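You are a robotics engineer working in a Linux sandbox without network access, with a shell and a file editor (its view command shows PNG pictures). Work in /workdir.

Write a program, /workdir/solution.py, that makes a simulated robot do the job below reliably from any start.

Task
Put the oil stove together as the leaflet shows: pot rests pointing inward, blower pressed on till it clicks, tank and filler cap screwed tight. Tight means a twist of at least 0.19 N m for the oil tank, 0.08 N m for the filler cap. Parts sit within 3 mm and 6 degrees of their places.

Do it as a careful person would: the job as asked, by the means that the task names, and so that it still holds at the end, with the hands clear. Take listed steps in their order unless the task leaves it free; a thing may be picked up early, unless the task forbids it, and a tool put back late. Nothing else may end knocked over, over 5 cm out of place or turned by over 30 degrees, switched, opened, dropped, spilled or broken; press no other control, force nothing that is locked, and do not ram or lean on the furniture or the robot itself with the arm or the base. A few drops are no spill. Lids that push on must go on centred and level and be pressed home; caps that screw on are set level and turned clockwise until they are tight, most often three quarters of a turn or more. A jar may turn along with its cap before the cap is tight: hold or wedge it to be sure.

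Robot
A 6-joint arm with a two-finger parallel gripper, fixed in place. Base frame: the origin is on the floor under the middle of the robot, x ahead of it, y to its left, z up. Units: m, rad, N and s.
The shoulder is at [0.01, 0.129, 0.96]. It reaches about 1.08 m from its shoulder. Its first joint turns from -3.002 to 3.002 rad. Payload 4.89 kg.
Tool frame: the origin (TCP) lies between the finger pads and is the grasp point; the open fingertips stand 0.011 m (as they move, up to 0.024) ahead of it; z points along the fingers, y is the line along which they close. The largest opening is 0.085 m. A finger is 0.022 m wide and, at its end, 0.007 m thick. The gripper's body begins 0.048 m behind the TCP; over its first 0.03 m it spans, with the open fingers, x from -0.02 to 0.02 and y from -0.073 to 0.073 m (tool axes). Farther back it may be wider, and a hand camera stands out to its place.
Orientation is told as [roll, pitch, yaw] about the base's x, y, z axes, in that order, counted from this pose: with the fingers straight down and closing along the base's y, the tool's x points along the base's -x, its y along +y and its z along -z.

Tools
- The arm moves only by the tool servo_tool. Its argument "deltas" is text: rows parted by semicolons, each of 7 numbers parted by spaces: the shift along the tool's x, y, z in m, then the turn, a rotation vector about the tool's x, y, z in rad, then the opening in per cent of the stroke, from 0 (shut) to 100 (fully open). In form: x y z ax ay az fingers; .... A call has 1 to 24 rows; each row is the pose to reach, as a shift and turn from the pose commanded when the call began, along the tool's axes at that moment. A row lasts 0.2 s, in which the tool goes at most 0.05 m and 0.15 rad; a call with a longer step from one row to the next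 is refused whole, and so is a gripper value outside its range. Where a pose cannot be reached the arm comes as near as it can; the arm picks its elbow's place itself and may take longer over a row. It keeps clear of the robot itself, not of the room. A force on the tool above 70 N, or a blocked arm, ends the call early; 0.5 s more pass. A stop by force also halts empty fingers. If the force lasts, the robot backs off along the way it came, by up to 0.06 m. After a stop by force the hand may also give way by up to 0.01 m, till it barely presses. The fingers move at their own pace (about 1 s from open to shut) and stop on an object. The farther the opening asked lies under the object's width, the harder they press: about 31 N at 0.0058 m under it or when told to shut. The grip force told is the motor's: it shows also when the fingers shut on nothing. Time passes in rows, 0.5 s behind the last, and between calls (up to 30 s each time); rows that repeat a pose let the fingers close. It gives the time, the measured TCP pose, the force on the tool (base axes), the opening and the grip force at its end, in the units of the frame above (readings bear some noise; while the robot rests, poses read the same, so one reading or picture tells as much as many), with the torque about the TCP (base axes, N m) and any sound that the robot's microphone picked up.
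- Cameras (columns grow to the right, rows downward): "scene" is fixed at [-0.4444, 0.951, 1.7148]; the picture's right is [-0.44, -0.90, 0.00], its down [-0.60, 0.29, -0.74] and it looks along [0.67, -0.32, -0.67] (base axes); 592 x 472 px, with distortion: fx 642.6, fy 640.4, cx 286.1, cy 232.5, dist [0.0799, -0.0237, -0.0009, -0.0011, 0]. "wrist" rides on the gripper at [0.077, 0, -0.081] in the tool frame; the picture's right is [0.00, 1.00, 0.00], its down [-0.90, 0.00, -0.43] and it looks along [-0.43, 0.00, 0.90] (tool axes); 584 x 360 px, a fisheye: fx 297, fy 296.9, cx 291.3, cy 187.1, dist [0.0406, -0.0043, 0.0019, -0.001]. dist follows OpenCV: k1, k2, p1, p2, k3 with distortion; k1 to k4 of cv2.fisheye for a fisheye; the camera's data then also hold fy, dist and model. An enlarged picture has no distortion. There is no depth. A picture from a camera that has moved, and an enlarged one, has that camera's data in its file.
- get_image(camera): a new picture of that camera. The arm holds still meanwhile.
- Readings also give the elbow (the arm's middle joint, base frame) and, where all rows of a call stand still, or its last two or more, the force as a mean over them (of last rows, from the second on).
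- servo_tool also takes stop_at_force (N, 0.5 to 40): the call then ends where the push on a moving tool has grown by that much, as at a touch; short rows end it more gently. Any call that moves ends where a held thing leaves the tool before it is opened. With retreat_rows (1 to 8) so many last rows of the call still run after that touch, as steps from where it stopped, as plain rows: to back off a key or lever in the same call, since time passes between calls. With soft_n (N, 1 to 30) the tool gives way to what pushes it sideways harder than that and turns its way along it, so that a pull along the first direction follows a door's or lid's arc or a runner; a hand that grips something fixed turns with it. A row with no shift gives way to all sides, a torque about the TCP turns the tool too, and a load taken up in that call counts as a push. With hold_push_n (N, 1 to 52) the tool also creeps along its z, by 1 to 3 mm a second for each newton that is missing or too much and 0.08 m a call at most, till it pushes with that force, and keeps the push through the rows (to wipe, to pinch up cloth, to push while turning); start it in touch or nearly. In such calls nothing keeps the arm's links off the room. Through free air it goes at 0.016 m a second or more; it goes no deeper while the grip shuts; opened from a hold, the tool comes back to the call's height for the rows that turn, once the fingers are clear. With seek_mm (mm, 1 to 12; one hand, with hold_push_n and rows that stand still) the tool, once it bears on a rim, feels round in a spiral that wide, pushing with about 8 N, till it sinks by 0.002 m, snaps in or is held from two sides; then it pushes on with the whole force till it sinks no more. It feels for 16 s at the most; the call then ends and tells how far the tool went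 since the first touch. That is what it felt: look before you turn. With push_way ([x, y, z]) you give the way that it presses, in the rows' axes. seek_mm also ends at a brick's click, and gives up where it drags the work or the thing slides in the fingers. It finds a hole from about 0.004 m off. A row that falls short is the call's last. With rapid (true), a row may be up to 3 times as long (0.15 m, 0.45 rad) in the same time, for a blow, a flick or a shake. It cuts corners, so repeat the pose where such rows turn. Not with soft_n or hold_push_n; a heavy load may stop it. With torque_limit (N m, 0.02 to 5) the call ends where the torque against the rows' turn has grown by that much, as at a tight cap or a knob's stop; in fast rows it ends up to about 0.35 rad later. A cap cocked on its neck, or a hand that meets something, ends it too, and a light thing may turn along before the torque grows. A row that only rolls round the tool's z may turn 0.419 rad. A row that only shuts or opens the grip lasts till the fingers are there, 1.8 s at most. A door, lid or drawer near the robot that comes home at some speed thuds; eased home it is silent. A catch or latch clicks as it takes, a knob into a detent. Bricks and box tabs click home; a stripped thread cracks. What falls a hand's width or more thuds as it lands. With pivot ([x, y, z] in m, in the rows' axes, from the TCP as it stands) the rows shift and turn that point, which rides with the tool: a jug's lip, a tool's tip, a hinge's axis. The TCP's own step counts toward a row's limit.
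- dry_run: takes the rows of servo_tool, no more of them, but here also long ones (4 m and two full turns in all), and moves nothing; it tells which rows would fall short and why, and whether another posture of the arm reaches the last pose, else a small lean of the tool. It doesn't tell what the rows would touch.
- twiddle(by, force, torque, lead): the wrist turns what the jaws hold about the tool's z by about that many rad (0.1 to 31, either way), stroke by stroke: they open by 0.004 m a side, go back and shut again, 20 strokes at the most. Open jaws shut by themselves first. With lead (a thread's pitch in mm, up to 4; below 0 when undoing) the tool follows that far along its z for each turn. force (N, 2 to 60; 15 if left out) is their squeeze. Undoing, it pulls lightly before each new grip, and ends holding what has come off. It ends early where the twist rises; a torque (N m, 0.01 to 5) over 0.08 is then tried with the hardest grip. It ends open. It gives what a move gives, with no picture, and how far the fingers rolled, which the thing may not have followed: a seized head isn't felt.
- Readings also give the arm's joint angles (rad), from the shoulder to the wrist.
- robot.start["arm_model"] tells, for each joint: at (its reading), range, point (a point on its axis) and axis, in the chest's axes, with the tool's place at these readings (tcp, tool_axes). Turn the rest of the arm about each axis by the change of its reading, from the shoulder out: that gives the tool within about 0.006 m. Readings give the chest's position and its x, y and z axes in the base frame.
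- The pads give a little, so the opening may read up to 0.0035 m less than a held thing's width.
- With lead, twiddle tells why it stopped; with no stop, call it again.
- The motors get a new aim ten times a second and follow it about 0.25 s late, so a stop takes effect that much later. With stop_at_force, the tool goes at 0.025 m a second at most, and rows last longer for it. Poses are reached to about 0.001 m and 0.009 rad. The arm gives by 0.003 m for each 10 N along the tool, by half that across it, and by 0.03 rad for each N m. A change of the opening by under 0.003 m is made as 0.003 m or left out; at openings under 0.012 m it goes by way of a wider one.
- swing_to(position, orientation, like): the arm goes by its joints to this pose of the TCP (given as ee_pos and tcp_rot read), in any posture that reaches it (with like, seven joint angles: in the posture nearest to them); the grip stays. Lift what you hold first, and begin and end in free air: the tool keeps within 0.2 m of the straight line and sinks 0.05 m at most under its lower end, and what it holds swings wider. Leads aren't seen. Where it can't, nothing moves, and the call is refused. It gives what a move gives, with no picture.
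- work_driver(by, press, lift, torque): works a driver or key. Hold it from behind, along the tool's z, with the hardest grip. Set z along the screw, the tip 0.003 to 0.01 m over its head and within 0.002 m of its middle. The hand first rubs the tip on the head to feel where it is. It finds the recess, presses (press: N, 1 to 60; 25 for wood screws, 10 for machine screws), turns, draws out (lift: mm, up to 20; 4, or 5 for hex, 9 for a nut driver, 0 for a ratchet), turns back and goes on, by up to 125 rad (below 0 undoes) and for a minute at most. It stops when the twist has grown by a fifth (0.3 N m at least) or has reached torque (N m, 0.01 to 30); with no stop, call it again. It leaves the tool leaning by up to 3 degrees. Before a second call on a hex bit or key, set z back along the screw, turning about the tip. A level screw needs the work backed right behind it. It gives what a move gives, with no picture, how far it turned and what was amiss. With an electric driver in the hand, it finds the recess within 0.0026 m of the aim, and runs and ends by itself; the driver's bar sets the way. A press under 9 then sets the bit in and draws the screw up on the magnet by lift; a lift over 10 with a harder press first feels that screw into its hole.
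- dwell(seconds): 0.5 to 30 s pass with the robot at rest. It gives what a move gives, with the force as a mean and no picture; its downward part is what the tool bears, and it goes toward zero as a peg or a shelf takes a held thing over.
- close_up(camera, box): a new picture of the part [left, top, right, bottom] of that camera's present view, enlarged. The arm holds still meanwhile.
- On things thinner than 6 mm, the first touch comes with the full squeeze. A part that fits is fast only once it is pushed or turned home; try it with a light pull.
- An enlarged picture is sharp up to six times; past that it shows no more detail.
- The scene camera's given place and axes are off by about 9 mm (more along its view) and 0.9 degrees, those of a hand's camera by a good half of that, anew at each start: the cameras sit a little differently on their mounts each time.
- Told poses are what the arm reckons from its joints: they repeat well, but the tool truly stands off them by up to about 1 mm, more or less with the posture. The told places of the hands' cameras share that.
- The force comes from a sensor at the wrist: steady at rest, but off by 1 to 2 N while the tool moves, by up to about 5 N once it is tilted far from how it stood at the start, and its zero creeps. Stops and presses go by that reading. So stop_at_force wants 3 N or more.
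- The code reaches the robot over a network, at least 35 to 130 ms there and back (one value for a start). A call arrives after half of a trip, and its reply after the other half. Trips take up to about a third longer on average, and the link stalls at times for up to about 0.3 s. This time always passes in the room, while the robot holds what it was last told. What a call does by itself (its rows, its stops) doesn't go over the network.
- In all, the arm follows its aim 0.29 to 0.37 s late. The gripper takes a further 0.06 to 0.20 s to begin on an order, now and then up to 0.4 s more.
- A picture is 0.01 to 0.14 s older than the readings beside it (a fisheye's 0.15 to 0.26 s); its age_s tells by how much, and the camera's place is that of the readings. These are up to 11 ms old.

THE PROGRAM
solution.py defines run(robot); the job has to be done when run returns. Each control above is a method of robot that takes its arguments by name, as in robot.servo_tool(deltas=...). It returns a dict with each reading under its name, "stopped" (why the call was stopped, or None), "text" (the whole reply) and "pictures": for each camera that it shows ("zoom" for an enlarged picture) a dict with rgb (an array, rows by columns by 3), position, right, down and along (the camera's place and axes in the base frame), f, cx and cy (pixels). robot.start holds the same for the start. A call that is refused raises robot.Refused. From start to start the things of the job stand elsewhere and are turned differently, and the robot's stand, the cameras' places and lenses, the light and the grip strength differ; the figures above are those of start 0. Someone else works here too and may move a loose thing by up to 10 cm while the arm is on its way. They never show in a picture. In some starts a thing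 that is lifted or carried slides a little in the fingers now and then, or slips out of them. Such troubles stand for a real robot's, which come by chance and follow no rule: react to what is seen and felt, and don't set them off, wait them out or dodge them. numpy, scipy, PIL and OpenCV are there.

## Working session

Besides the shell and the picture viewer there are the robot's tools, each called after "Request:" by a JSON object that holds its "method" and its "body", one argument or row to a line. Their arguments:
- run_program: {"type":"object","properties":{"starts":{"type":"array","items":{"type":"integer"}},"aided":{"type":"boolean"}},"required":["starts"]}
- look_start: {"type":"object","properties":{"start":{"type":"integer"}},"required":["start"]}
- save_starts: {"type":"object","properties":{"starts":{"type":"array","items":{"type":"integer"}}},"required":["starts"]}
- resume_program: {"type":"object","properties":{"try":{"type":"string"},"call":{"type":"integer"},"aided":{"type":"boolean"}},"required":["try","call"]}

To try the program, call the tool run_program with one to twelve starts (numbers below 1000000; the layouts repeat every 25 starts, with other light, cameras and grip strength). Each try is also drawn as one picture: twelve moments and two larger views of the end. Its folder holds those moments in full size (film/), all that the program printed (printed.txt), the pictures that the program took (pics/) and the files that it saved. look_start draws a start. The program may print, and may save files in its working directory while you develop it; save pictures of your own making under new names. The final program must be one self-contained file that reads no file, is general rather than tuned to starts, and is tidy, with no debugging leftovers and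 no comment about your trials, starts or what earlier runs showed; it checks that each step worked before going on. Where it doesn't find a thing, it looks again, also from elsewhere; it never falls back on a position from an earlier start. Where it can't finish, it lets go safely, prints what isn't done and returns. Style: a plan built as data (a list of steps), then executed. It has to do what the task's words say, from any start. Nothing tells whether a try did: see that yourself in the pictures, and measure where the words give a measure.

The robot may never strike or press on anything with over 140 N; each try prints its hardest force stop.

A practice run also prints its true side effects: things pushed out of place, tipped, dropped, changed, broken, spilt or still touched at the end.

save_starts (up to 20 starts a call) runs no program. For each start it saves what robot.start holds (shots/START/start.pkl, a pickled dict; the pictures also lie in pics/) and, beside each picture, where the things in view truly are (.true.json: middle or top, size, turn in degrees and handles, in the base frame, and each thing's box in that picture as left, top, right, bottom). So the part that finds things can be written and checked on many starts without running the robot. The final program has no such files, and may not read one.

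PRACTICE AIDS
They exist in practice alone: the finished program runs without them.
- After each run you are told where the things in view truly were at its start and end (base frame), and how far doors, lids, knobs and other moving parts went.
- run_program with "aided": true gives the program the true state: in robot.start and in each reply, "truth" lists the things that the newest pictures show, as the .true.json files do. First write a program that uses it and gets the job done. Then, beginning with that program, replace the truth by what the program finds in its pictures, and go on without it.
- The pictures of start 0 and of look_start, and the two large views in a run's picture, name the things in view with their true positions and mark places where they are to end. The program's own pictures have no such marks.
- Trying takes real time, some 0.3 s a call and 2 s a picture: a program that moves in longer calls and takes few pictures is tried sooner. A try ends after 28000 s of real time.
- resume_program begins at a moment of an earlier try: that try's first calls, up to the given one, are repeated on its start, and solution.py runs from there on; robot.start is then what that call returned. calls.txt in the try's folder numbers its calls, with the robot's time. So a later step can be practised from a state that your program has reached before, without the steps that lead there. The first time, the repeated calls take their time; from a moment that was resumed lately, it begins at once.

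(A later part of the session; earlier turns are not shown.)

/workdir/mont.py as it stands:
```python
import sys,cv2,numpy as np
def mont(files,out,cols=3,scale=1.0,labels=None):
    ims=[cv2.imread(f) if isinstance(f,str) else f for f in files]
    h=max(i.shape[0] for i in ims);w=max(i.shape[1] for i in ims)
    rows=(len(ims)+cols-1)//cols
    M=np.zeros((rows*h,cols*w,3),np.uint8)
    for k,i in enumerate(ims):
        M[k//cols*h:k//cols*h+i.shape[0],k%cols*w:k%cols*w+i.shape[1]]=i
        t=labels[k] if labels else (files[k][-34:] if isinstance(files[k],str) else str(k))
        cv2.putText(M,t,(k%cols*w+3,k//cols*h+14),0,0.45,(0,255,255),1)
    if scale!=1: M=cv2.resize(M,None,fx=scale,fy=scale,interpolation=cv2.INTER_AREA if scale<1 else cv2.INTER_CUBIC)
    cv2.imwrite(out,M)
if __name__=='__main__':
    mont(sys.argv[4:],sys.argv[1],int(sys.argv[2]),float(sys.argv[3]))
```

```bash
cd /workdir && cat src/30_vision.py; cat dev/log.py dev/stress.py dev/show.sh dev/sum.sh
```

```text
# -------------------------------------------------------------------------------------- vision

SURE = 0.55  # the share of a thing's contour that has to be seen before it is believed


def camera_pose(picture):
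    pose = shift(*picture["position"])
    axes = np.c_[picture["right"], picture["down"], picture["along"]]
    pose[:3, :3] = Rotation.from_matrix(axes).as_matrix()
    return pose


class Mount:
    """How the hand's camera really sits, as a correction to the pose that the robot tells."""

    def __init__(self):
        self.correction = np.eye(4)


class View:
    """An enlarged, undistorted picture from the hand's camera."""

    def __init__(self, picture, mount, tool, opening):
        self.rgb, self.mount, self.tool = picture["rgb"], mount, tool
        self.told, self.focal = camera_pose(picture), picture["f"]
        self.middle = np.array([picture["cx"], picture["cy"]]) - 0.5
        self.fingers = hand_spheres(opening)[0]
        self.light = np.uint16(65535 * cv2.GaussianBlur((np.float32(self.rgb) / 255) ** 2.2, (0, 0), 0.7))

    @property
    def pose(self):
        return self.told @ self.mount.correction

    def project(self, points):
        local = apply(inv(self.pose), points)
        return self.focal * local[..., :2] / np.maximum(local[..., 2:], 1e-3) + self.middle

    def clear(self):
        """The pixels that the fingers leave free."""
        mask = np.ones(self.rgb.shape[:2], np.uint8)
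        centres = apply(self.tool, self.fingers[:, :3])
        depths = apply(inv(self.pose), centres)[:, 2]
        for pixel, depth, radius in zip(self.project(centres), depths, self.fingers[:, 3]):
            if depth > 0.04:
                cv2.circle(mask, tuple(pixel.astype(int)), int(self.focal * (1.15 * radius + 4 * MM) / depth), 0, -1)
        return mask

    def frames(self, points):
        pixels = self.project(points)
        return ((pixels > 6) & (pixels < np.array(self.rgb.shape[1::-1]) - 7)).all(axis=1)

    def shows(self, points, blockers):
        """Which points are in the picture, and hidden neither by the fingers nor by a blocker."""
        shown, eye = self.frames(points), self.pose[:3, 3]
        lengths = norm(points - eye, axis=1, keepdims=True)
        spheres = apply(self.tool, self.fingers[:, :3]) - eye
        along = (points - eye) / lengths @ spheres.T
        grazing = np.sum(spheres ** 2, axis=1) - along ** 2 < (self.fingers[:, 3] + 2 * MM) ** 2
        shown &= ~(grazing & (along < lengths + 8 * MM)).any(axis=1)
        for blocker in blockers:
            back = inv(blocker.pose)
            shown[shown] = ~blocker.shape.hides(apply(back, eye), apply(back, points[shown]))
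        return shown

    def edges_across(self, pixels, normals, reach):
        """Strength (0 to 1) and exact offset of the edges met along each normal, pixel by pixel."""
        offsets = np.arange(-reach - 2, reach + 3)
        lines = pixels[:, None] + normals[:, None] * offsets[:, None]
        tangents = normals[:, None, ::-1] * [1, -1]
        strips = [cv2.remap(self.light, (lines + side * tangents).astype(np.float32), None, cv2.INTER_LINEAR,
                            borderMode=cv2.BORDER_REPLICATE) / np.float32(65535) for side in (-2, 0, 2)]
        mean = sum(strips) / 3
        steps = mean[:, 2:] - mean[:, :-2]
        scale = 116 / (mean[:, 1:-1] + 0.002) ** 0.55
        across = norm(steps * scale, axis=2)[:, 1:-1]
        aslant = norm((strips[2] - strips[0])[:, 1:-1] * scale, axis=2)[:, 1:-1]
        slope = norm(steps, axis=2)
        before, here, after = slope[:, :-2], slope[:, 1:-1], slope[:, 2:]
        contrast = np.maximum(across - 0.7 * aslant - 2.5, 0)
        strength = ((here >= before) & (here > after)) * contrast / (contrast + 7)
        nudge = np.clip(0.5 * (before - after) / np.minimum(before - 2 * here + after, -1e-9), -0.5, 0.5)
        return strength, offsets[2:-2] + nudge


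class Tracing:
    """A thing's visible contour in one view, and how it would move with the thing or the camera."""

    def __init__(self, thing, view, others, budget):
        shape = thing.shape
        chosen = shape.contours(apply(inv(thing.pose), view.pose[:3, 3]))
        chosen = chosen[view.frames(apply(thing.pose, shape.edge_points[chosen]))]
        chosen = chosen[::len(chosen) // (2 * budget) + 1]
        chosen = chosen[view.shows(apply(thing.pose, shape.edge_points[chosen]), [thing, *others])]
        self.thing, self.view = thing, view
        self.points, self.ways = shape.edge_points[chosen], shape.edge_ways[chosen]

    def update(self, frame):
        """Projects the contour; the rates are pixels along the normal per unit of each freedom."""
        view, pose = self.view, self.thing.pose
        points = apply(pose, self.points)
        self.pixels = view.project(points)
        tangents = view.project(apply(pose, self.points + 0.01 * self.ways)) - self.pixels
        self.normals = tangents[:, ::-1] * [1, -1] / (norm(tangents, axis=1, keepdims=True) + 1e-12)
        local = apply(inv(view.pose), points)
        pull = np.c_[view.focal * self.normals, -np.sum(self.normals * (self.pixels - view.middle), axis=1)]
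        pull /= local[:, 2:]
        self.camera_rates = -np.c_[pull, np.cross(local, pull)]
        pull = pull @ view.pose[:3, :3].T @ frame[:3, :3]
        self.rates = np.c_[pull, np.cross(apply(inv(frame), points), pull)]
        self.per_mm = view.focal * MM / np.median(local[:, 2])

    def match(self, window):
        """Offset to the likeliest edge within about the window (pixels), and its weight."""
        strength, offsets = self.view.edges_across(self.pixels, self.normals, int(2 * window) + 1)
        rows, best = np.arange(len(offsets)), np.argmax(strength * np.exp(-0.5 * (offsets / window) ** 2), axis=1)
        return offsets[rows, best], strength[rows, best]


def best_guess(tracings, spread):
    """Searches the whole spread for the shift and turn that puts the contours on edges."""
    rates = np.vstack([tracing.rates for tracing in tracings]) * spread
    scatter = np.sqrt(np.mean(np.sum(rates ** 2, axis=1)))
    reach = int(np.clip(3 * scatter, 4, 110))
    strength = np.vstack([t.view.edges_across(t.pixels, t.normals, reach)[0] for t in tracings])
    pick = slice(None, None, len(rates) // 450 + 1)
    rates, strength = rates[pick], np.pad(strength[pick], ((0, 0), (1, 1)))
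    rows, dice = np.arange(len(rates)), np.random.default_rng(0)
    leaders = np.zeros((1, 6))
    for width in (1.0, 0.4, 0.18, 0.08):
        blur = max(0.8, 0.15 * scatter * width)
        soft = cv2.GaussianBlur(maximum_filter(strength, (1, 2 * int(blur) + 1)), (2 * int(3 * blur) + 1, 1), blur)
        guesses = np.vstack([leaders, leaders[dice.integers(len(leaders), size=2500)]
                             + 1.2 * width * dice.normal(size=(2500, 6))])
        columns = np.clip(np.rint(guesses @ rates.T).astype(int) + reach + 1, 0, 2 * reach + 2)
        merit = soft[rows, columns].mean(axis=1) - 0.002 * np.sum(guesses ** 2, axis=1)
        leaders = guesses[np.argsort(-merit)[:int(40 * width) + 2]]
    return leaders[0] * spread


def fit(thing, views, others, spread, frame=None, camera_spread=None):
    """Moves a thing onto its edges in the views; returns the share of its contour that was found.

    The spread is how far it may be off along and about the frame's axes (by default the room's
    axes, at its middle).  With a camera spread, the camera's mount is corrected as well.
    """
    frame = shift(*thing.centre) if frame is None else frame
    spread = np.r_[spread, np.full(6, 1e-9) if camera_spread is None else camera_spread]
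    total, budget = np.zeros(12), 500 // min(len(views), 4)

    def trace():
        tracings = [Tracing(thing, view, others, budget) for view in views]
        return [tracing for tracing in tracings if len(tracing.points) >= 12]

    def move(step):
        thing.pose = frame @ shift(*step[:3]) @ turn(*step[3:6]) @ inv(frame) @ thing.pose
        views[0].mount.correction = views[0].mount.correction @ shift(*step[6:9]) @ turn(*step[9:])
        total[:] += step

    tracings = trace()
    if not tracings:
        return 0.0
    for tracing in tracings:
        tracing.update(frame)
    move(np.r_[best_guess(tracings, spread[:6]), np.zeros(6)])
    tracings = trace()
    if not tracings:
        return 0.0
    for width in (2, 1.5, 1, 0.7, 0.5, 0.4) if camera_spread is None else (5, 5, 4, 3, 3, 2, 2, 1.5, 1, 1, 0.7, 0.7):
        rates, offsets, weights, windows = [], [], [], []
        for tracing in tracings:
            tracing.update(frame)
            window = max(width * tracing.per_mm, 1 + width / 2)
            offset, strength = tracing.match(window)
            rates.append(np.c_[tracing.rates, tracing.camera_rates] * spread)
            offsets.append(offset)
            weights.append(strength * 30 / max(len(offset), 60) / max(0.1 * tracing.per_mm, 0.3) ** 2)
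            windows.append(np.full(len(offset), window))
        rates, offsets, weights, windows = map(np.concatenate, (rates, offsets, weights, windows))
        step = np.zeros(12)
        for _ in range(5):
            robust = rates.T * weights / (1 + (2 * (offsets - rates @ step) / windows) ** 2) ** 2
            step = np.linalg.solve(robust @ rates + np.eye(12), robust @ offsets - total / spread)
        move(step * spread)
    found = (weights > 0) * np.minimum(1, 2 * np.concatenate([t.match(2.0)[1] for t in tracings]))
    return float(np.sum(found * (abs(offsets - rates @ step) < 1.2 * windows)) / max(len(found), 120))


def tints(view):
    """Redness, blueness and brightness of each pixel, on a log scale."""
    logs = np.log(cv2.GaussianBlur(view.rgb.astype(np.float32), (0, 0), 1) + 8)
    return np.dstack([logs[..., 0] - logs[..., 1], logs[..., 2] - logs[..., 1], logs[..., 1]])


def bench_hue(views):
    """Redness and blueness of the bench top, which is the yellowest large area in the views."""
    pixels = np.vstack([tints(view)[::4, ::4].reshape(-1, 3) for view in views])
    pixels = pixels[pixels[:, 2] > 4.5]
    return np.median(pixels[abs(pixels[:, 1] - np.percentile(pixels[:, 1], 18)) < 0.025, :2], axis=0)


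def paint_maps(view, hue):
    """For each paint, how much each pixel looks like it; colours count relative to the bench's."""
    red, blue, bright = np.moveaxis(tints(view) - np.float32([*hue, 0]), 2, 0)
    alike = (abs(red) < 0.03) & (abs(blue) < 0.035) & (bright > 4.3)
    bright = bright - (np.median(bright[alike]) if alike.mean() > 0.03 else 5.2)

    def above(value, level, softness):
        return np.clip(0.5 + (value - level) / softness, 0, 1)

    bench = above(red, -0.027, 0.025) * above(-red, -0.11, 0.05) * above(-abs(blue + 0.015), -0.055, 0.02)
    bench = cv2.morphologyEx(bench * above(bright, -0.5, 0.25), cv2.MORPH_OPEN, np.ones((7, 7), np.uint8))
    neutral = above(-red, -0.06, 0.05) * above(red, -0.2, 0.1) * above(-abs(blue - 0.07), -0.2, 0.1) * (1 - bench)
    paper = neutral * above(bright, -0.2, 0.3)
    return {"bench": bench, "grey": neutral - 0.6 * paper, "paper": paper,
            "red": above(red, 0.38, 0.1) * above(blue, -0.25, 0.1),
            "blue": above(blue, 0.33, 0.1), "brass": above(-blue, 0.3, 0.2) * above(-red, -0.4, 0.1),
            "wood": above(-abs(red - 0.2), -0.12, 0.05) * above(-abs(blue), -0.2, 0.1)}


class Carving:
    """The room just over the bench as cells, carved away wherever a view sees bench behind them."""

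    CELL, LAYER, LAYERS = 4 * MM, 8 * MM, 14

    def __init__(self, views, hue, bench_z):
        stations = np.array([view.tool[:2, 3] for view in views])
        self.low, self.bench_z = stations.min(axis=0) - 0.4, bench_z
        size = tuple(np.ceil((np.ptp(stations, axis=0) + 0.8) / self.CELL).astype(int))
        cells = (self.LAYERS, size[1], size[0])
        sums, barest = {}, np.zeros(cells, np.float32)
        for view in views:
            clear = view.clear()
            maps = {name: np.float32(value * clear) for name, value in {"seen": 1, **paint_maps(view, hue)}.items()}
            lens = np.array([[view.focal, 0, view.middle[0]], [0, view.focal, view.middle[1]], [0, 0, 1]])
            for layer in range(self.LAYERS):
                plane = inv(view.pose) @ shift(*self.low, bench_z + (layer + 0.5) * self.LAYER)
                plane = plane[:3, [0, 1, 3]] * [self.CELL, self.CELL, 1]
                ahead = np.add.outer(plane[2, 1] * np.arange(size[1]), plane[2, 0] * np.arange(size[0])) > -plane[2, 2]
                for name, image in maps.items():
                    spread = ahead * cv2.warpPerspective(image, lens @ plane, size,
                                                         flags=cv2.INTER_LINEAR | cv2.WARP_INVERSE_MAP)
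                    if name not in sums:
                        sums[name] = np.zeros(cells, np.float32)
                    sums[name][layer] += spread
                    if name == "bench":
                        barest[layer] = np.maximum(barest[layer], spread)
        seen = np.maximum(sums.pop("seen"), 1.5)
        _, patches, sizes, _ = cv2.connectedComponentsWithStats(np.uint8(barest[0] > 0.5))
        bare = np.uint8(patches == np.argmax(np.r_[0, sizes[1:, cv2.CC_STAT_AREA]]))
        self.top = cv2.fillConvexPoly(bare, cv2.convexHull(cv2.findNonZero(bare)), 1)
        solid = 1 - 0.4 * barest - 0.6 * np.minimum(2 * sums.pop("bench") / seen, barest)
        self.filled = {name: self.top * solid * np.sqrt(sums.pop(name) / seen) for name in list(sums)}

    def inner_places(self):
        """Places on the bench that are well inside its edges."""
        rows, columns = np.nonzero(cv2.erode(self.top, np.ones((31, 31), np.uint8))[::5, ::5])
        return self.low + 5 * self.CELL * np.c_[columns, rows]

    def mean(self, volumes, points):
        """For each place on the bench, the mean of the volumes at these offsets from it."""
        height, width = self.top.shape
        total = np.zeros((height, width), np.float32)
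        for volume, (x, y, z) in zip(volumes, points):
            layer, row, column = max(int(z / self.LAYER), 0), round(y / self.CELL), round(x / self.CELL)
            total[max(-row, 0):height - max(row, 0), max(-column, 0):width - max(column, 0)] += volume[
                layer, max(row, 0):height + min(row, 0), max(column, 0):width + min(column, 0)]
        return total / len(points)

    def explain(self, thing):
        """Takes a known thing out, so that nothing else is found in its place."""
        mask = np.zeros(self.top.shape, np.uint8)
        for solid in thing.shape.solids:
            corners = (apply(thing.pose, solid.reshape(-1, 3))[:, :2] - self.low) / self.CELL
            cv2.fillConvexPoly(mask, cv2.convexHull(np.rint(corners).astype(np.int32)), 1)
        top = int((apply(thing.pose, thing.shape.corners)[:, 2].max() - self.bench_z) / self.LAYER) + 1
        for filled in self.filled.values():
            filled[:top, mask > 0] = 0

    def candidates(self, name, resting, count):
        """The likeliest poses of a thing that rests so, each with its merit."""
        shape, rest, dice = SHAPES[name], stance(name, resting), np.random.default_rng(0)
        skin = apply(rest, shape.skin)
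        usable = np.flatnonzero((shape.paints != "") & (skin[:, 2] < self.LAYERS * self.LAYER))
        inner = dice.choice(usable, 110)
        ring = skin[dice.choice(usable, 3000)] + np.c_[dice.normal(0, 0.012, (3000, 2)), np.zeros(3000)]
        solids = [cv2.convexHull(apply(rest, s.reshape(-1, 3))[:, :2].astype(np.float32)) for s in shape.solids]
        outside = np.array([min(-cv2.pointPolygonTest(s, tuple(p[:2]), True) for s in solids) for p in ring])
        ring = ring[(outside > 6 * MM) & (outside < 16 * MM)][:70]
        inner = inner[np.argsort(skin[inner, 2])]
        volumes = [self.filled[paint] for paint in shape.paints[inner]]
        best, best_yaw = np.full(self.top.shape, -9, np.float32), np.zeros(self.top.shape)
        bearings = np.arctan2(*(np.indices(self.top.shape) * self.CELL + self.low[::-1, None, None]))
        for yaw in headings(name, resting, 72 if name in FIXTURES else 24):
            points = apply(turn(z=yaw), skin[inner])
            lower, upper = self.mean(volumes[:40], points[:40]), self.mean(volumes[40:], points[40:])
            around = self.mean([volumes[len(volumes) // 2]] * len(ring), apply(turn(z=yaw), ring))
            merit = np.sqrt(abs(lower * upper)) - 0.9 * around
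            if name == "leaflet":  # it is set up to face the robot
                merit[np.cos(bearings - yaw) < 0.75] = 0
            best_yaw[merit > best] = yaw
            best = np.maximum(best, merit)
        rows, columns = np.nonzero((best == maximum_filter(best, 7)) & (best > 0.08))
        found = []
        for row, column in sorted(zip(rows, columns), key=lambda cell: -best[cell])[:count]:
            place = shift(*self.low + self.CELL * np.array([column, row]), self.bench_z)
            found.append((float(best[row, column]), place @ turn(z=best_yaw[row, column]) @ rest))
        return found


def on_bench(reach, name=None, height=0.7 * MM):
    """The spread of a thing that rests on the bench within about this reach of where it is thought."""
    return np.array([reach, reach, height, 1e-3, 1e-3, min(0.15, 0.6 * reach / SHAPES[name].radius)])


def overlap(first, second):
    """Whether two things would run into each other."""
    if norm(first.centre - second.centre) > first.shape.radius + second.shape.radius:
        return False
    distances = cKDTree(apply(first.pose, first.shape.skin)).query(apply(second.pose, second.shape.skin))[0]
    return np.mean(distances < 2.5 * MM) > 0.06


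def best_views(thing, views, count=6):
    """The views that show a thing largest and nearest to their middle."""
    def rank(view):
        depth = apply(inv(view.pose), thing.centre)[2]
        return abs(depth) * (1 + (norm(view.project(thing.centre) - np.array(view.rgb.shape[:2]) / 2) / 260) ** 4)

    return sorted(views, key=rank)[:count]


def in_sight(thing, views, others):
    """The views that show at least half of a thing's contour."""
    def share(view):
        chosen = thing.shape.contours(apply(inv(thing.pose), view.pose[:3, 3]))
        points = apply(thing.pose, thing.shape.edge_points[chosen[::len(chosen) // 100 + 1]])
        return view.shows(points, [thing, *others]).sum() / max(np.sum(~thing.shape.hides(
            apply(inv(thing.pose), view.pose[:3, 3]), apply(inv(thing.pose), points))), 1)

    return [view for view in best_views(thing, views) if share(view) > 0.5]


def support_of(thing, views, others):
    """How well the views bear out that a thing is about where it is thought to be."""
    return fit(Thing(thing.name, thing.pose), views, others, on_bench(2 * MM, thing.name, 1 * MM))


def lookalikes(thing, fin_ways=12):
    """The poses that a thing on the bench is easily taken to have: turned about the bulk of it."""
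    pivot = shift(*apply(thing.pose, thing.shape.hub))
    count = fin_ways if thing.name == "pot rest" and lean(thing.pose) < 0.1 else 1 if thing.name == "leaflet" else 2
    return [pivot @ turn(z=yaw) @ inv(pivot) @ thing.pose for yaw in headings(thing.name, thing.pose, count)]


def settle(thing, views, others, least, height=1 * MM):
    """Fits a roughly placed thing on the bench, giving up early if it is far from the least support."""
    for reach in [20 * MM] * (thing.name == "leaflet") + [5 * MM, 2 * MM]:
        support = fit(thing, views, others, on_bench(reach, thing.name, height))
        if support < 0.7 * least:
            break
    return support


def settle_leaning(thing, views, others, bench_z):
    """Fits a roughly placed part that may lean on something, or lie on top of it."""
    for reach in 14 * MM, 8 * MM, 4 * MM, 2 * MM:
        support = fit(thing, views, others, [reach] * 3 + [25 * reach] * 3)
    return support if apply(thing.pose, thing.shape.corners)[:, 2].min() > bench_z - 3 * MM else 0.0


def search(name, count, carving, views, known, least=SURE, height=1 * MM, leaning=False):
    """Finds up to so many things of one kind that the known things do not account for."""
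    rated = []
    for resting in RESTING[name]:
        tries = 4 if resting is not UPRIGHT else count + 3 if name == "pot rest" else 10 + 10 * is_round(name)
        for merit, place in carving.candidates(name, resting, min(tries, 3) if leaning else tries):
            for pose in lookalikes(Thing(name, place), 4 if leaning else 12):
                thing = Thing(name, pose)
                nearest = best_views(thing, views)
                support = (settle_leaning(thing, nearest, known, carving.bench_z) if leaning
                           else settle(thing, nearest, known, least, height))
                rated.append((support + 0.5 * merit, support, thing))
    chosen = []
    for rating, support, thing in sorted(rated, key=lambda entry: -entry[0]):
        if len(chosen) < count and support > least and not any(overlap(other, thing) for other in known + chosen):
            chosen.append(thing)
            carving.explain(thing)
    return chosen


import pickle, time, sys
_saved=set();_n=[0];JOB=[None];_t0=time.time();_F=open('log.txt','w')
def _fmt(a):
    if isinstance(a,np.ndarray):
        if a.shape==(4,4): return '<%s mm %s deg>'%(' '.join('%.1f'%x for x in a[:3,3]*1000),' '.join('%.1f'%x for x in rotation_vector(a)/DEG))
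        return '['+' '.join('%.3g'%x for x in a.ravel())+']'
    if isinstance(a,(float,np.floating)): return '%.4g'%a
    return str(a)
_print=print
def print(*a):
    _print(*a);_print('!!',*a,file=_F,flush=True)
def log(*args,view=None):
    tag=''
    if view is not None:
        _n[0]+=1;tag=' #%d'%_n[0]
        im=view.rgb[...,::-1].copy();things=JOB[0].bench.things
        for t in things:
            tr=Tracing(t,view,[o for o in things if o is not t],400)
            if len(tr.points)<3: continue
            tr.update(np.eye(4));off,st=tr.match(2.)
            for p,o,s in zip(tr.pixels,off,st): cv2.circle(im,tuple(np.round(p*16).astype(int)),14,(0,255,0) if abs(o)<1.5 and s>.2 else (0,0,255),-1,cv2.LINE_AA,4)
        cv2.imwrite('o%03d.jpg'%_n[0],im)
    _print(' '.join(_fmt(a) for a in args)+tag,file=_F,flush=True)
def save(job,name):
    h=job.hand;g=h.grip
    if name in _saved: return
    _saved.add(name)
    pickle.dump(dict(things=[(t.name,t.pose,PLAN.index(t.step) if t.step else None,t.seat) for t in job.bench.things],z=job.bench.z,inner=job.bench.inner,hue=job.eyes.hue,ahead=job.eyes.ahead,mount=job.eyes.mount.correction,held=job.bench.things.index(h.held) if h.held else None,grip=g and (g.tool,g.width),g=job.arm.grip,start={k:v for k,v in job.arm.robot.start.items()}),open(name,'wb'))
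def restore(robot,name):
    S=pickle.load(open(name,'rb'));robot.start=S['start'];job=Job(robot);JOB[0]=job
    job.bench.things=[Thing(t[0],t[1],None if t[2] is None else PLAN[t[2]],*t[3:]) for t in S['things']]
    job.bench.z,job.bench.inner,job.eyes.hue,job.eyes.mount.correction=S['z'],S['inner'],S['hue'],S['mount']
    job.eyes.ahead=S.get('ahead',job.eyes.ahead)
    job.arm.grip=S['g'];job.arm.rest()
    if S['held'] is not None: h=job.hand;h.held=job.bench.things[S['held']];h.grip=Grip(h.held.name,*S['grip'][:2])
    return job
def tail(job):
    return ' | '.join(l for l in job.arm.text.split('\n') if not l.startswith(('clock','ee_pos','tcp_rot','ft_force','wrist_torque','opening','grasp_force','joint','elbow','chest','mean force')))[:260]
def tru(robot,*names):
    r=robot.get_image(camera='scene')
    log('   truth',[(t['name'],t['centre'],t['yaw'],t['tilt']) for t in r.get('truth',[]) if any(n in t['name'] for n in names)])
def clock(job):
    return job.arm.text.split('clock')[1].split('\n')[0]
_T=open('trace.txt','w');_follow=Arm.follow
def _traced(self,poses,**o):
    r=_follow(self,poses,**o);e=poses[-1]
    _print(self.text.split('clock')[1].split('\n')[0],sys._getframe(2).f_code.co_name,sys._getframe(3).f_code.co_name,len(poses),{k:v for k,v in o.items() if k!='push_way'} or '',_fmt(self.pose),'err',_fmt((self.pose[:3,3]-e[:3,3])*1000),'%.1fdeg'%(gap(self.pose,e)[1]/DEG),_fmt(self.force),_fmt(self.torque),self.opening,' | '.join(l for l in self.text.split('\n') if not l.startswith(('clock','ee_pos','tcp_rot','ft_force','wrist_torque','opening','grasp_force','joint','elbow','chest','mean force')))[:260],file=_T,flush=True)
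    return r
Arm.follow=_traced

_travel=Hand.travel;_dropped=set()
def _stress(self,goal):
    job=JOB[0]
    if self.held and job.step not in _dropped and job.step.part==self.held.name and job.step.title[:10] not in ('pot rest 2','pot rest 3'):
        _dropped.add(job.step)
        way=resample([self.arm.pose,*self.bench.route(self.arm.pose,goal,self.arm.grip,self.held)],0.025,0.12)
        rng=np.random.default_rng(int(abs(goal[0,3])*1e6));k=int(rng.uniform(.05,.85)*len(way))+1
        self.follow(way[:k]);part,self.held=self.held,None;self.bench.things.remove(part)
        log('DROP',part.name,k,len(way),part.pose)
        self.arm.grip=self.grip.opening;self.arm.follow((way[k:]+way[-1:]*3)[:3]);self.arm.rest(1.0)
        tru(self.arm.robot,part.name.split()[-1])
        raise Setback(f"the {part.name} was dropped on purpose")
    return _travel(self,goal)
Hand.travel=_stress
def run(robot):
    global TRIES;TRIES=5
    job=Job(robot);JOB[0]=job
    if job.begin():
        for step in PLAN:
            if job.free_seats(step): print('RESULT',step.title[:12],job.do(step))
            job.finish()
        job.inspect()
    job.finish()
_p2=print
def print(*a):
    if a[0]=='RESULT' and not a[2]: _print(*a)
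    _print('!!',*a,file=_F,flush=True)
#!/bin/bash
# show.sh dir pattern nlines
grep -m1 -A${3:-30} -e "$2" runs/$1/log.txt | cut -c1-${4:-170} | grep -v -e ^gripped -e ^confirm | awk '/^(snug|pull)/{printf "%s ",$2;next}1'
#!/bin/bash
# brief summary of the logs of a run
for d in "$@"; do echo "$d: $(grep -c . $d/log.txt) lines; $(grep -e '^pushed' -e '^remote' -e '^lost' -e '^gone' $d/log.txt | cut -c1-70 | tr '\n' ';')"; grep '^!!' $d/log.txt | uniq -c | cut -c1-150; done
```

```bash
cd /workdir && dev/show.sh 034_start2 'DROP cap' 45 150; echo ------; dev/show.sh 034_start9 'DROP cap' 30 150
```

```text
DROP cap 29 34 <629.2 649.5 943.7 mm -0.8 1.0 114.8 deg>
   truth [('filler cap', [0.912, 0.574, 0.748], 151.0, 180)]
!! filler cap screwed onto the tank: the cap was dropped on purpose
found cap False <910.0 574.5 740.5 mm 0.0 -0.0 4.6 deg>
missing [] #117
move True <910.0 574.5 740.5 mm -0.0 -0.0 49.6 deg> <-9.7 0.0 26.8 mm 0.0 150.0 0.0 deg> <612.8 686.2 917.6 mm -0.0 0.3 127.5 deg>
loose 1 <0.3 -0.8 -0.9 mm -0.0 0.0 -5.5 deg> #118
held [0.977 0.974 0.974 0.974] <-1.2 -0.3 0.6 mm -0.0 0.3 0.0 deg> #119
held [0.596 0.911 0.905 0.904] <1.4 0.3 4.3 mm -0.0 6.9 -0.0 deg> #120
carrier [0.968 0.968 0.971] 355 <-0.1 0.0 -0.0 mm -0.0 0.0 0.0 deg> #121
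held [0.855 0.857 0.858 0.872] <-0.1 0.1 0.2 mm 0.0 0.2 -0.0 deg> #122
carrier [0.877 0.87 0.876] 398 <-0.0 0.1 -0.0 mm -0.0 -0.0 -0.0 deg> #123
inserted <-0.1 0.1 9.1 mm -0.2 -0.3 -0.3 deg> [0.1 -2.8 0.7]
held [0.889 0.901 0.901 0.897] <0.0 0.2 0.2 mm -0.1 -0.0 0.0 deg> #124
pushed <-0.3 0.2 8.5 mm -0.2 -0.4 -0.4 deg> [-0.81 -2.62 9.71] 
held [0.873 0.864 0.859 0.863] <0.1 -0.1 -0.1 mm 0.1 0.0 -0.0 deg> #125
carrier [0.874 0.883 0.884] 398 <-0.1 0.1 0.0 mm -0.0 -0.0 0.0 deg> #126
inserted <-0.3 0.4 8.8 mm 0.0 -0.1 0.2 deg> [-0.2 -1.9 1]
held [0.903 0.899 0.912 0.902] <-0.0 -0.1 0.1 mm -0.0 -0.0 0.0 deg> #127
pushed <-0.4 -0.0 8.4 mm -0.3 -0.3 0.1 deg> [-1.46 -2.68 8.98] 
pushed seek <2.5 0.3 8.4 mm -0.2 0.2 -1.0 deg> [-0.44 -2.98 7.48] the tool went since the first touch: [-0.0028, 0.0021, 0.0002]
held [0.871 0.886 0.9 0.9] <-0.1 0.3 0.0 mm 0.0 0.1 -0.0 deg> #128
carrier [0.887 0.875 0.875] 396 <0.1 -0.2 -0.1 mm -0.0 0.0 -0.0 deg> #129
inserted <0.1 0.4 8.3 mm -0.2 0.1 -0.2 deg> [-0.3 -2.2 1.2]
held [0.9 0.896 0.899 0.899] <-0.5 -0.2 -0.5 mm -0.0 -0.2 0.0 deg> #130
pushed <0.0 0.3 8.7 mm -0.4 -0.3 -0.1 deg> [-0.66 -2.35 9.75] 
pushed seek <3.0 1.1 8.9 mm -0.3 -0.4 -0.8 deg> [-0.51 -3.05 7.6] the tool went since the first touch: [-0.0027, 0.0016, 0.0001]
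held [0.88 0.874 0.875 0.875] <0.1 0.2 0.1 mm 0.0 0.1 -0.0 deg> #131
carrier [0.873 0.883 0.873] 393 <0.1 -0.1 0.0 mm -0.0 -0.0 -0.0 deg> #132
inserted <0.2 -0.2 9.0 mm -0.0 0.1 0.3 deg> [-0.2 -2.1 1.5]
held [0.907 0.903 0.9 0.897] <0.3 0.1 0.0 mm -0.0 -0.2 0.0 deg> #133
pushed <-0.2 -0.3 8.5 mm -0.3 -0.4 0.4 deg> [-1.49 -2.65 8.95] 
pushed seek <2.8 0.6 8.4 mm -0.4 -0.1 -0.8 deg> [-0.54 -3.16 7.54] the tool went since the first touch: [-0.003, 0.0018, 0.0001]
!! filler cap screwed onto the tank: the cap does not go onto its seat
held [0.555 0.899 0.898 0.896] <1.6 -0.5 -3.0 mm -0.0 -1.0 0.0 deg> #134
put down -0.0002675 [0.7 -2.1 1.2]
missing [] #135
move True <314.3 697.9 739.3 mm 0.0 0.0 60.0 deg> <-3.3 0.0 27.6 mm 0.0 170.0 0.0 deg> <612.7 686.3 917.5 mm -0.0 0.2 127.5 deg>
loose 0.986 <-1.7 -0.2 1.1 mm -0.0 -0.0 2.5 deg> #136
held [0.99 0.986 0.985 0.985] <-0.2 -0.2 0.8 mm 0.0 0.2 0.0 deg> #137
held [0.954 0.949 0.951 0.947] <-0.2 -0.1 -0.1 mm 0.0 0.1 0.0 deg> #138
carrier [0.965 0.947 0.949] 314 <-0.2 -0.3 -0.6 mm 0.0 0.0 -0.0 deg> #139
------
DROP cap 7 61 <744.8 206.3 882.1 mm -0.0 -0.1 -24.7 deg>
   truth [('filler cap', [0.704, 0.169, 0.748], -84.0, 180)]
!! filler cap screwed onto the tank: the cap was dropped on purpose
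found cap False <704.1 169.1 740.2 mm -0.0 0.0 4.0 deg>
missing [] #111
move True <704.1 169.1 740.2 mm -0.0 0.0 4.0 deg> <0.0 0.0 25.9 mm 0.0 180.0 0.0 deg> <712.6 281.0 918.0 mm 0.1 -0.0 165.1 deg>
loose 0.9719 <-0.2 0.1 0.5 mm 0.0 -0.0 -0.7 deg> #112
held [0.96 0.97 0.978 0.978] <-0.6 0.1 0.8 mm -0.0 0.1 -0.0 deg> #113
held [0.808 0.817 0.818 0.808] <-0.4 -0.3 -0.2 mm 0.0 -0.0 -0.0 deg> #114
carrier [0.971 0.972 0.969] 286 <0.1 0.4 -0.2 mm 0.0 0.0 -0.0 deg> #115
inserted <-0.5 -0.2 11.7 mm -0.0 0.3 0.2 deg> [-0.6 0.4 1.9]
held [0.826 0.818 0.831 0.829] <-0.2 0.2 -0.5 mm -0.0 -0.1 -0.0 deg> #116
pushed <-0.4 -0.0 11.8 mm -0.2 0.6 0.2 deg> [-0.31 0.07 9.56] 
held [0.784 0.785 0.79 0.648] <0.2 -0.3 0.3 mm 0.1 -0.0 -0.0 deg> #117
carrier [0.971 0.969 0.978] 284 <-0.2 -0.2 -0.2 mm -0.0 0.0 -0.0 deg> #118
inserted <-0.2 -0.2 12.2 mm 0.4 0.1 -0.3 deg> [0.5 0.5 2.3]
held [0.796 0.785 0.787 0.782] <-0.1 -0.0 -0.0 mm 0.0 -0.0 -0.0 deg> #119
pushed <-0.4 -0.2 12.0 mm 0.2 0.2 -0.3 deg> [-0.45 0.81 8.99] 
pushed seek <1.8 -2.2 11.8 mm 0.2 0.3 -1.0 deg> [0.06 0.36 9.01] the tool went since the first touch: [-0.002, 0.0026, 0.0]
held [0.818 0.813 0.812 0.811] <-0.2 0.0 -0.0 mm 0.0 -0.0 -0.0 deg> #120
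carrier [0.979 0.979 0.979] 277 <0.1 0.1 0.1 mm -0.0 0.0 -0.0 deg> #121
inserted <-0.3 -0.3 12.1 mm -0.2 0.2 0.2 deg> [0 0.5 1.7]
held [0.781 0.787 0.798 0.657] <0.3 -0.0 0.1 mm -0.0 -0.0 -0.0 deg> #122
pushed <-1.0 -0.4 11.8 mm -0.3 0.4 0.2 deg> [-1.15 0.1 9.44] 
pushed seek <2.1 -1.7 11.7 mm -0.0 0.3 -1.0 deg> [-0.01 0.44 9.12] the tool went since the first touch: [-0.0026, 0.002, 0.0]
held [0.805 0.811 0.802 0.804] <-0.3 0.1 0.1 mm 0.0 -0.0 -0.0 deg> #123
carrier [0.967 0.966 0.968] 282 <-0.0 0.0 -0.2 mm -0.0 0.0 -0.0 deg> #124
inserted <-0.0 0.5 12.0 mm 0.1 -0.3 0.3 deg> [0.5 1 1.9]
held [0.792 0.818 0.814 0.813] <-0.0 0.1 -0.3 mm -0.0 -0.1 -0.0 deg> #125
```

```bash
cd /workdir && dev/show.sh 034_start20 'DROP riser' 50 190; grep -n -i "force" runs/034_start20/trace.txt | grep -v stop_at | head -5 | cut -c1-420
```

```text
DROP riser 32 43 <419.1 526.9 861.0 mm -0.3 0.1 39.3 deg>
   truth [('air riser', [0.34, 0.542, 0.754], 98.0, 90)]
!! air riser onto the peg: the riser was dropped on purpose
found riser False <373.6 546.3 754.4 mm 123.2 8.4 -123.2 deg>
missing [] #4
move True <373.6 546.3 754.4 mm 123.2 8.4 -123.2 deg> <-11.5 0.0 54.6 mm 0.0 120.0 0.0 deg> <473.0 448.4 772.1 mm 0.0 0.0 45.5 deg>
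loose 0.8827 <0.1 -0.3 -0.4 mm 0.1 0.0 0.0 deg> #5
held [0.915 0.911 0.91 0.91] <-0.1 -0.2 0.5 mm 0.1 -0.1 -0.1 deg> #6
held [0.578 0.578 0.581 0.575 0.881 0.575 0.874 0.572 0.878 0.307 0.298 0.286] <-6.9 -0.2 2.2 mm 0.1 9.8 -0.1 deg> #7
carrier [0.89 0.884 0.863] 184 <0.2 0.1 -0.2 mm -0.0 -0.1 -0.0 deg> #8
held [0.0559 0.116 0.37 0.967] <-15.4 0.4 -14.0 mm -0.1 -9.8 0.3 deg> #9
carrier [0.506 0.507 0.499] 65 <0.1 0.2 -0.2 mm -0.0 -0.0 -0.0 deg> #10
held [0.0288 0.0256 0.0164 0.32 0.0215 0 0.699 0.00195 0.0668 0.000483 0.0869 0.00677] <-12.6 -0.1 -22.0 mm -0.4 -11.0 0.3 deg> #11
carrier [0.684 0.68 0.662] 89 <-0.2 0.0 0.1 mm -0.0 -0.0 -0.0 deg> #12
!! air riser onto the peg: the arm was held up (stopped in row 2: the force on the tool passed its limit at 70 N (the readings are from after the stop); the commanded pose is now the measure
!! air riser onto the peg: there is no place to set the riser down
!! air riser onto the peg: there is no place to set the riser down
!! air riser onto the peg: there is no place to set the riser down
!! RESULT air riser on False
!! letting go: there is no place to set the riser down
== flame sleeve into the bowl : 239.3
move True <306.4 836.9 740.7 mm -0.0 0.0 69.7 deg> <0.0 43.5 105.8 mm 0.0 180.0 0.0 deg> <472.8 448.7 771.8 mm -0.0 -0.1 30.5 deg>
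loose 0.8238 <1.0 0.1 -0.3 mm 0.0 -0.0 -1.6 deg> #13
held [0.854 0.863 0.868 0.868] <0.2 0.5 1.0 mm -0.5 0.0 0.1 deg> #14
DROP sleeve 25 37 <479.4 561.6 897.5 mm 0.0 -0.2 39.6 deg>
   truth [('flame sleeve', [0.547, 0.613, 0.785], -60.0, 90)]
!! flame sleeve into the bowl: the sleeve was dropped on purpose
gone riser #15
found sleeve False <592.7 640.7 785.0 mm 110.1 30.1 -110.0 deg>
found riser False
missing ['riser'] #16
found riser False
missing ['riser'] #17
found riser True
missing ['riser'] #18
move False <592.7 640.7 785.0 mm 24.0 -87.7 23.9 deg> <8.4 42.3 115.0 mm -0.0 -130.0 -0.0 deg> <486.0 624.7 740.1 mm 0.0 0.0 120.0 deg>
loose 0.7801 <-0.1 -0.5 -0.4 mm -0.3 -0.0 0.0 deg> #19
held [0.194 0.649 0.627 0.628 0.622 0.282 0.293 0.345 0.26 0.304 0.112 0.222] <6.6 -0.8 -2.6 mm 0.0 0.0 0.1 deg> #20
held [0.661 0.677 0.679 0.671] <0.0 -0.4 -0.0 mm 0.0 0.0 0.0 deg> #21
put down 0.01442 [1.9 -0.8 -2]
loose 0.1195 <0.5 3.3 0.0 mm -0.0 0.0 -0.2 deg> #22
!! flame sleeve into the bowl: the sleeve is not as it was
found sleeve False <490.7 596.7 740.1 mm -0.0 0.0 1.7 deg>
found riser False
41:: 224.6 glide home_in 2  <470.1 445.4 807.4 mm -51.6 123.4 23.2 deg> err [-0.962 -1.4 6.26] 1.1deg [0.4 -2.2 1.2] [0.05 0.27 0.14] 0.0296 stops so far: 1, the hardest at 70 N | stopped in row 2: the force on the tool passed its limit at 70 N (the readings are from after the stop); the commanded pose is now the measured one
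```

```bash
cd /workdir && python mont.py v/a.png 4 0.62 runs/034_start20/o00{5,6,7,8,9}.jpg runs/034_start20/o01{0,1,2}.jpg && sed -n 28,45p runs/034_start20/trace.txt | cut -c1-260
```

```text
: 162.1 travel _stress 17  <487.2 521.7 994.0 mm 72.4 -152.8 7.6 deg> err [-0.272 0.496 -0.412] 0.1deg [-0.54 -0.79 -1.25] [0.11 -0.04 0.01] 0.0852 
: 167.2 travel _stress 15  <356.9 500.8 981.2 mm 26.5 155.5 -1.8 deg> err [0.163 -0.481 0.657] 0.1deg [0.1 -1.4 1.4] [0.21 0.1 0.08] 0.0852 
: 187.1 travel _stress 37  <295.7 535.3 807.9 mm -171.6 -11.8 -46.3 deg> err [0.515 -0.209 -0.483] 0.3deg [1.5 -1.6 1.8] [0.19 0.36 0.13] 0.046 
: 189.9 glide take 2  <295.7 536.3 808.2 mm -171.8 -11.7 -45.5 deg> err [0.186 0.342 -0.0639] 0.3deg [1.8 -2.1 1.3] [0.26 0.35 0.17] 0.046 
: 192.8 creep take 10 {'stop_at_force': 6} <319.5 539.0 765.5 mm -171.3 -11.5 -46.2 deg> err [-0.289 -0.256 -0.309] 0.3deg [1.1 -1.6 1.8] [0.2 0.3 0.12] 0.046 
: 194.2 shut take 1  <319.5 538.9 766.3 mm -171.3 -11.5 -46.2 deg> err [0 -0.1 0.8] 0.1deg [0.84 -2.28 3.14] [0.17 0.2 0.1] 0.03 
: 196.0 creep lift 5 {'stop_at_force': 14} <319.8 538.7 790.1 mm -171.3 -11.5 -46.0 deg> err [0.3 -0.2 -1.2] 0.1deg [0.3 -1.8 -0.4] [0.24 0.15 0.11] 0.03 
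: 208.7 travel _stress 47  <463.6 440.7 853.5 mm -47.4 112.7 27.3 deg> err [-0.934 0.867 0.583] 0.2deg [-0.3 -3.2 0.5] [0.08 0.27 0.24] 0.03 
: 213.4 glide line_up 4  <460.6 435.7 846.6 mm -43.3 103.5 30.5 deg> err [-0.0594 -0.689 1.09] 0.2deg [-0.9 -2.9 3.1] [-0.03 0.26 0.15] 0.03 
: 216.9 glide line_up 4  <465.7 441.3 826.6 mm -47.1 112.4 27.2 deg> err [1.14 1.23 -0.0674] 0.3deg [2.8 -1.7 3.3] [0.23 0.03 0.2] 0.03 
: 221.2 glide line_up 5  <469.2 444.7 810.5 mm -51.0 122.1 23.1 deg> err [-1.86 -2.1 5.86] 0.7deg [-2.2 -5 18.4] [0.14 0.35 0.13] 0.03 
: 222.4 glide home_in 2  <470.1 445.1 807.1 mm -51.9 123.7 22.8 deg> err [-0.962 -1.7 5.96] 1.3deg [3 -11.9 34.3] [0.47 1.66 0.33] 0.03 
: 223.7 glide home_in 2  <470.2 445.1 807.6 mm -51.6 122.9 22.9 deg> err [-0.862 -1.7 6.46] 0.5deg [10.2 -13.8 46.9] [0.5 2.21 0.19] 0.0296 
: 224.6 glide home_in 2  <470.1 445.4 807.4 mm -51.6 123.4 23.2 deg> err [-0.962 -1.4 6.26] 1.1deg [0.4 -2.2 1.2] [0.05 0.27 0.14] 0.0296 stops so far: 1, the hardest at 70 N | stopped in row 2: the force on the tool passed its limit at 70 N (the readings are 
: 228.9 creep set_down_here 17 {'stop_at_force': 5} <470.4 445.5 807.3 mm -51.8 123.2 23.2 deg> err [0.3 0.1 67.2] 0.2deg [-1 -2 0.8] [0.03 -0.01 -0.02] 0.0296 stops so far: 1, the hardest at 70 N | stopped in row 2: the force on the tool changed by as much as
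: 230.3 open set_down_here 1  <470.4 445.5 807.3 mm -51.7 123.3 23.2 deg> err [0 0 0] 0.1deg [-1.37 -1.48 0.8] [0.09 0.04 -0.02] 0.046 stops so far: 1, the hardest at 70 N
: 231.5 withdraw let_go 2  <455.3 429.9 826.7 mm -51.8 123.2 23.2 deg> err [0.602 0.374 -0.557] 0.1deg [-0.1 -1.6 0.6] [0.12 0.14 0.08] 0.046 stops so far: 1, the hardest at 70 N
: 233.5 withdraw let_go 6  <455.4 429.3 906.9 mm -51.7 123.3 23.2 deg> err [0.1 -0.6 0.2] 0.1deg [-0.5 -2.3 1.2] [0.14 0.14 0.1] 0.046 stops so far: 1, the hardest at 70 N
```

View /workdir/v/a.png

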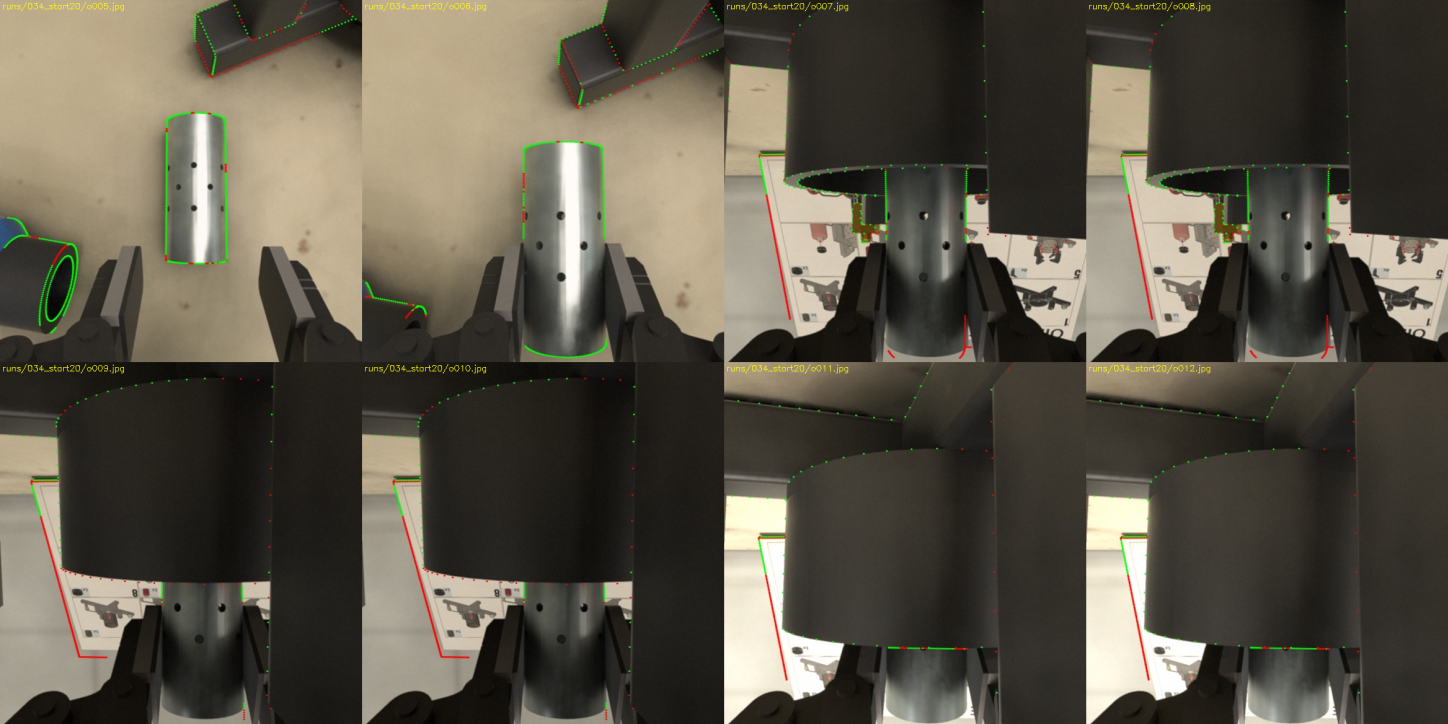

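```bash
cd /workdir && grep -A3 'DROP cap' runs/034_start{13,17,20,3}/log.txt | cut -c1-150; grep -B2 'DROP cap' runs/034_start{2,9}/log.txt | cut -c1-150; python mont.py v/a.png 4 0.62 runs/034_start2/o11{5,8,9}.jpg runs/034_start2/o120.jpg runs/034_start9/o1{09,12,13,14}.jpg
```

```text
runs/034_start13/log.txt:DROP cap 20 47 <497.2 463.7 939.8 mm 0.1 0.4 67.7 deg>
runs/034_start13/log.txt-   truth [('filler cap', [0.497, 0.466, 0.747], -2.0, 0)]
runs/034_start13/log.txt-!! filler cap screwed onto the tank: the cap was dropped on purpose
runs/034_start13/log.txt-found cap False <496.6 465.5 739.6 mm -0.0 -0.0 -0.7 deg>
--
runs/034_start17/log.txt:DROP cap 11 38 <243.7 -483.6 933.6 mm -0.1 -0.0 -76.2 deg>
runs/034_start17/log.txt-   truth [('filler cap', [0.275, -0.471, 0.747], -67.0, 0)]
runs/034_start17/log.txt-!! filler cap screwed onto the tank: the cap was dropped on purpose
runs/034_start17/log.txt-found blower False
--
runs/034_start20/log.txt:DROP cap 4 41 <551.3 230.9 833.3 mm -0.1 -0.1 12.6 deg>
runs/034_start20/log.txt-   truth [('filler cap', [0.551, 0.231, 0.747], -69.0, 0)]
runs/034_start20/log.txt-!! filler cap screwed onto the tank: the cap was dropped on purpose
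runs/034_start20/log.txt-found riser False
runs/034_start2/log.txt-gripped 0.0336 0.0338
runs/034_start2/log.txt-held [0.968 0.97 0.968 0.968] <-0.3 -0.4 0.7 mm 0.0 0.1 -0.0 deg> #116
runs/034_start2/log.txt:DROP cap 29 34 <629.2 649.5 943.7 mm -0.8 1.0 114.8 deg>
--
runs/034_start9/log.txt-gripped 0.0336 0.0338
runs/034_start9/log.txt-held [0.981 0.977 0.983 0.981] <-0.9 0.1 -0.0 mm -0.0 -0.1 -0.0 deg> #110
runs/034_start9/log.txt:DROP cap 7 61 <744.8 206.3 882.1 mm -0.0 -0.1 -24.7 deg>
```

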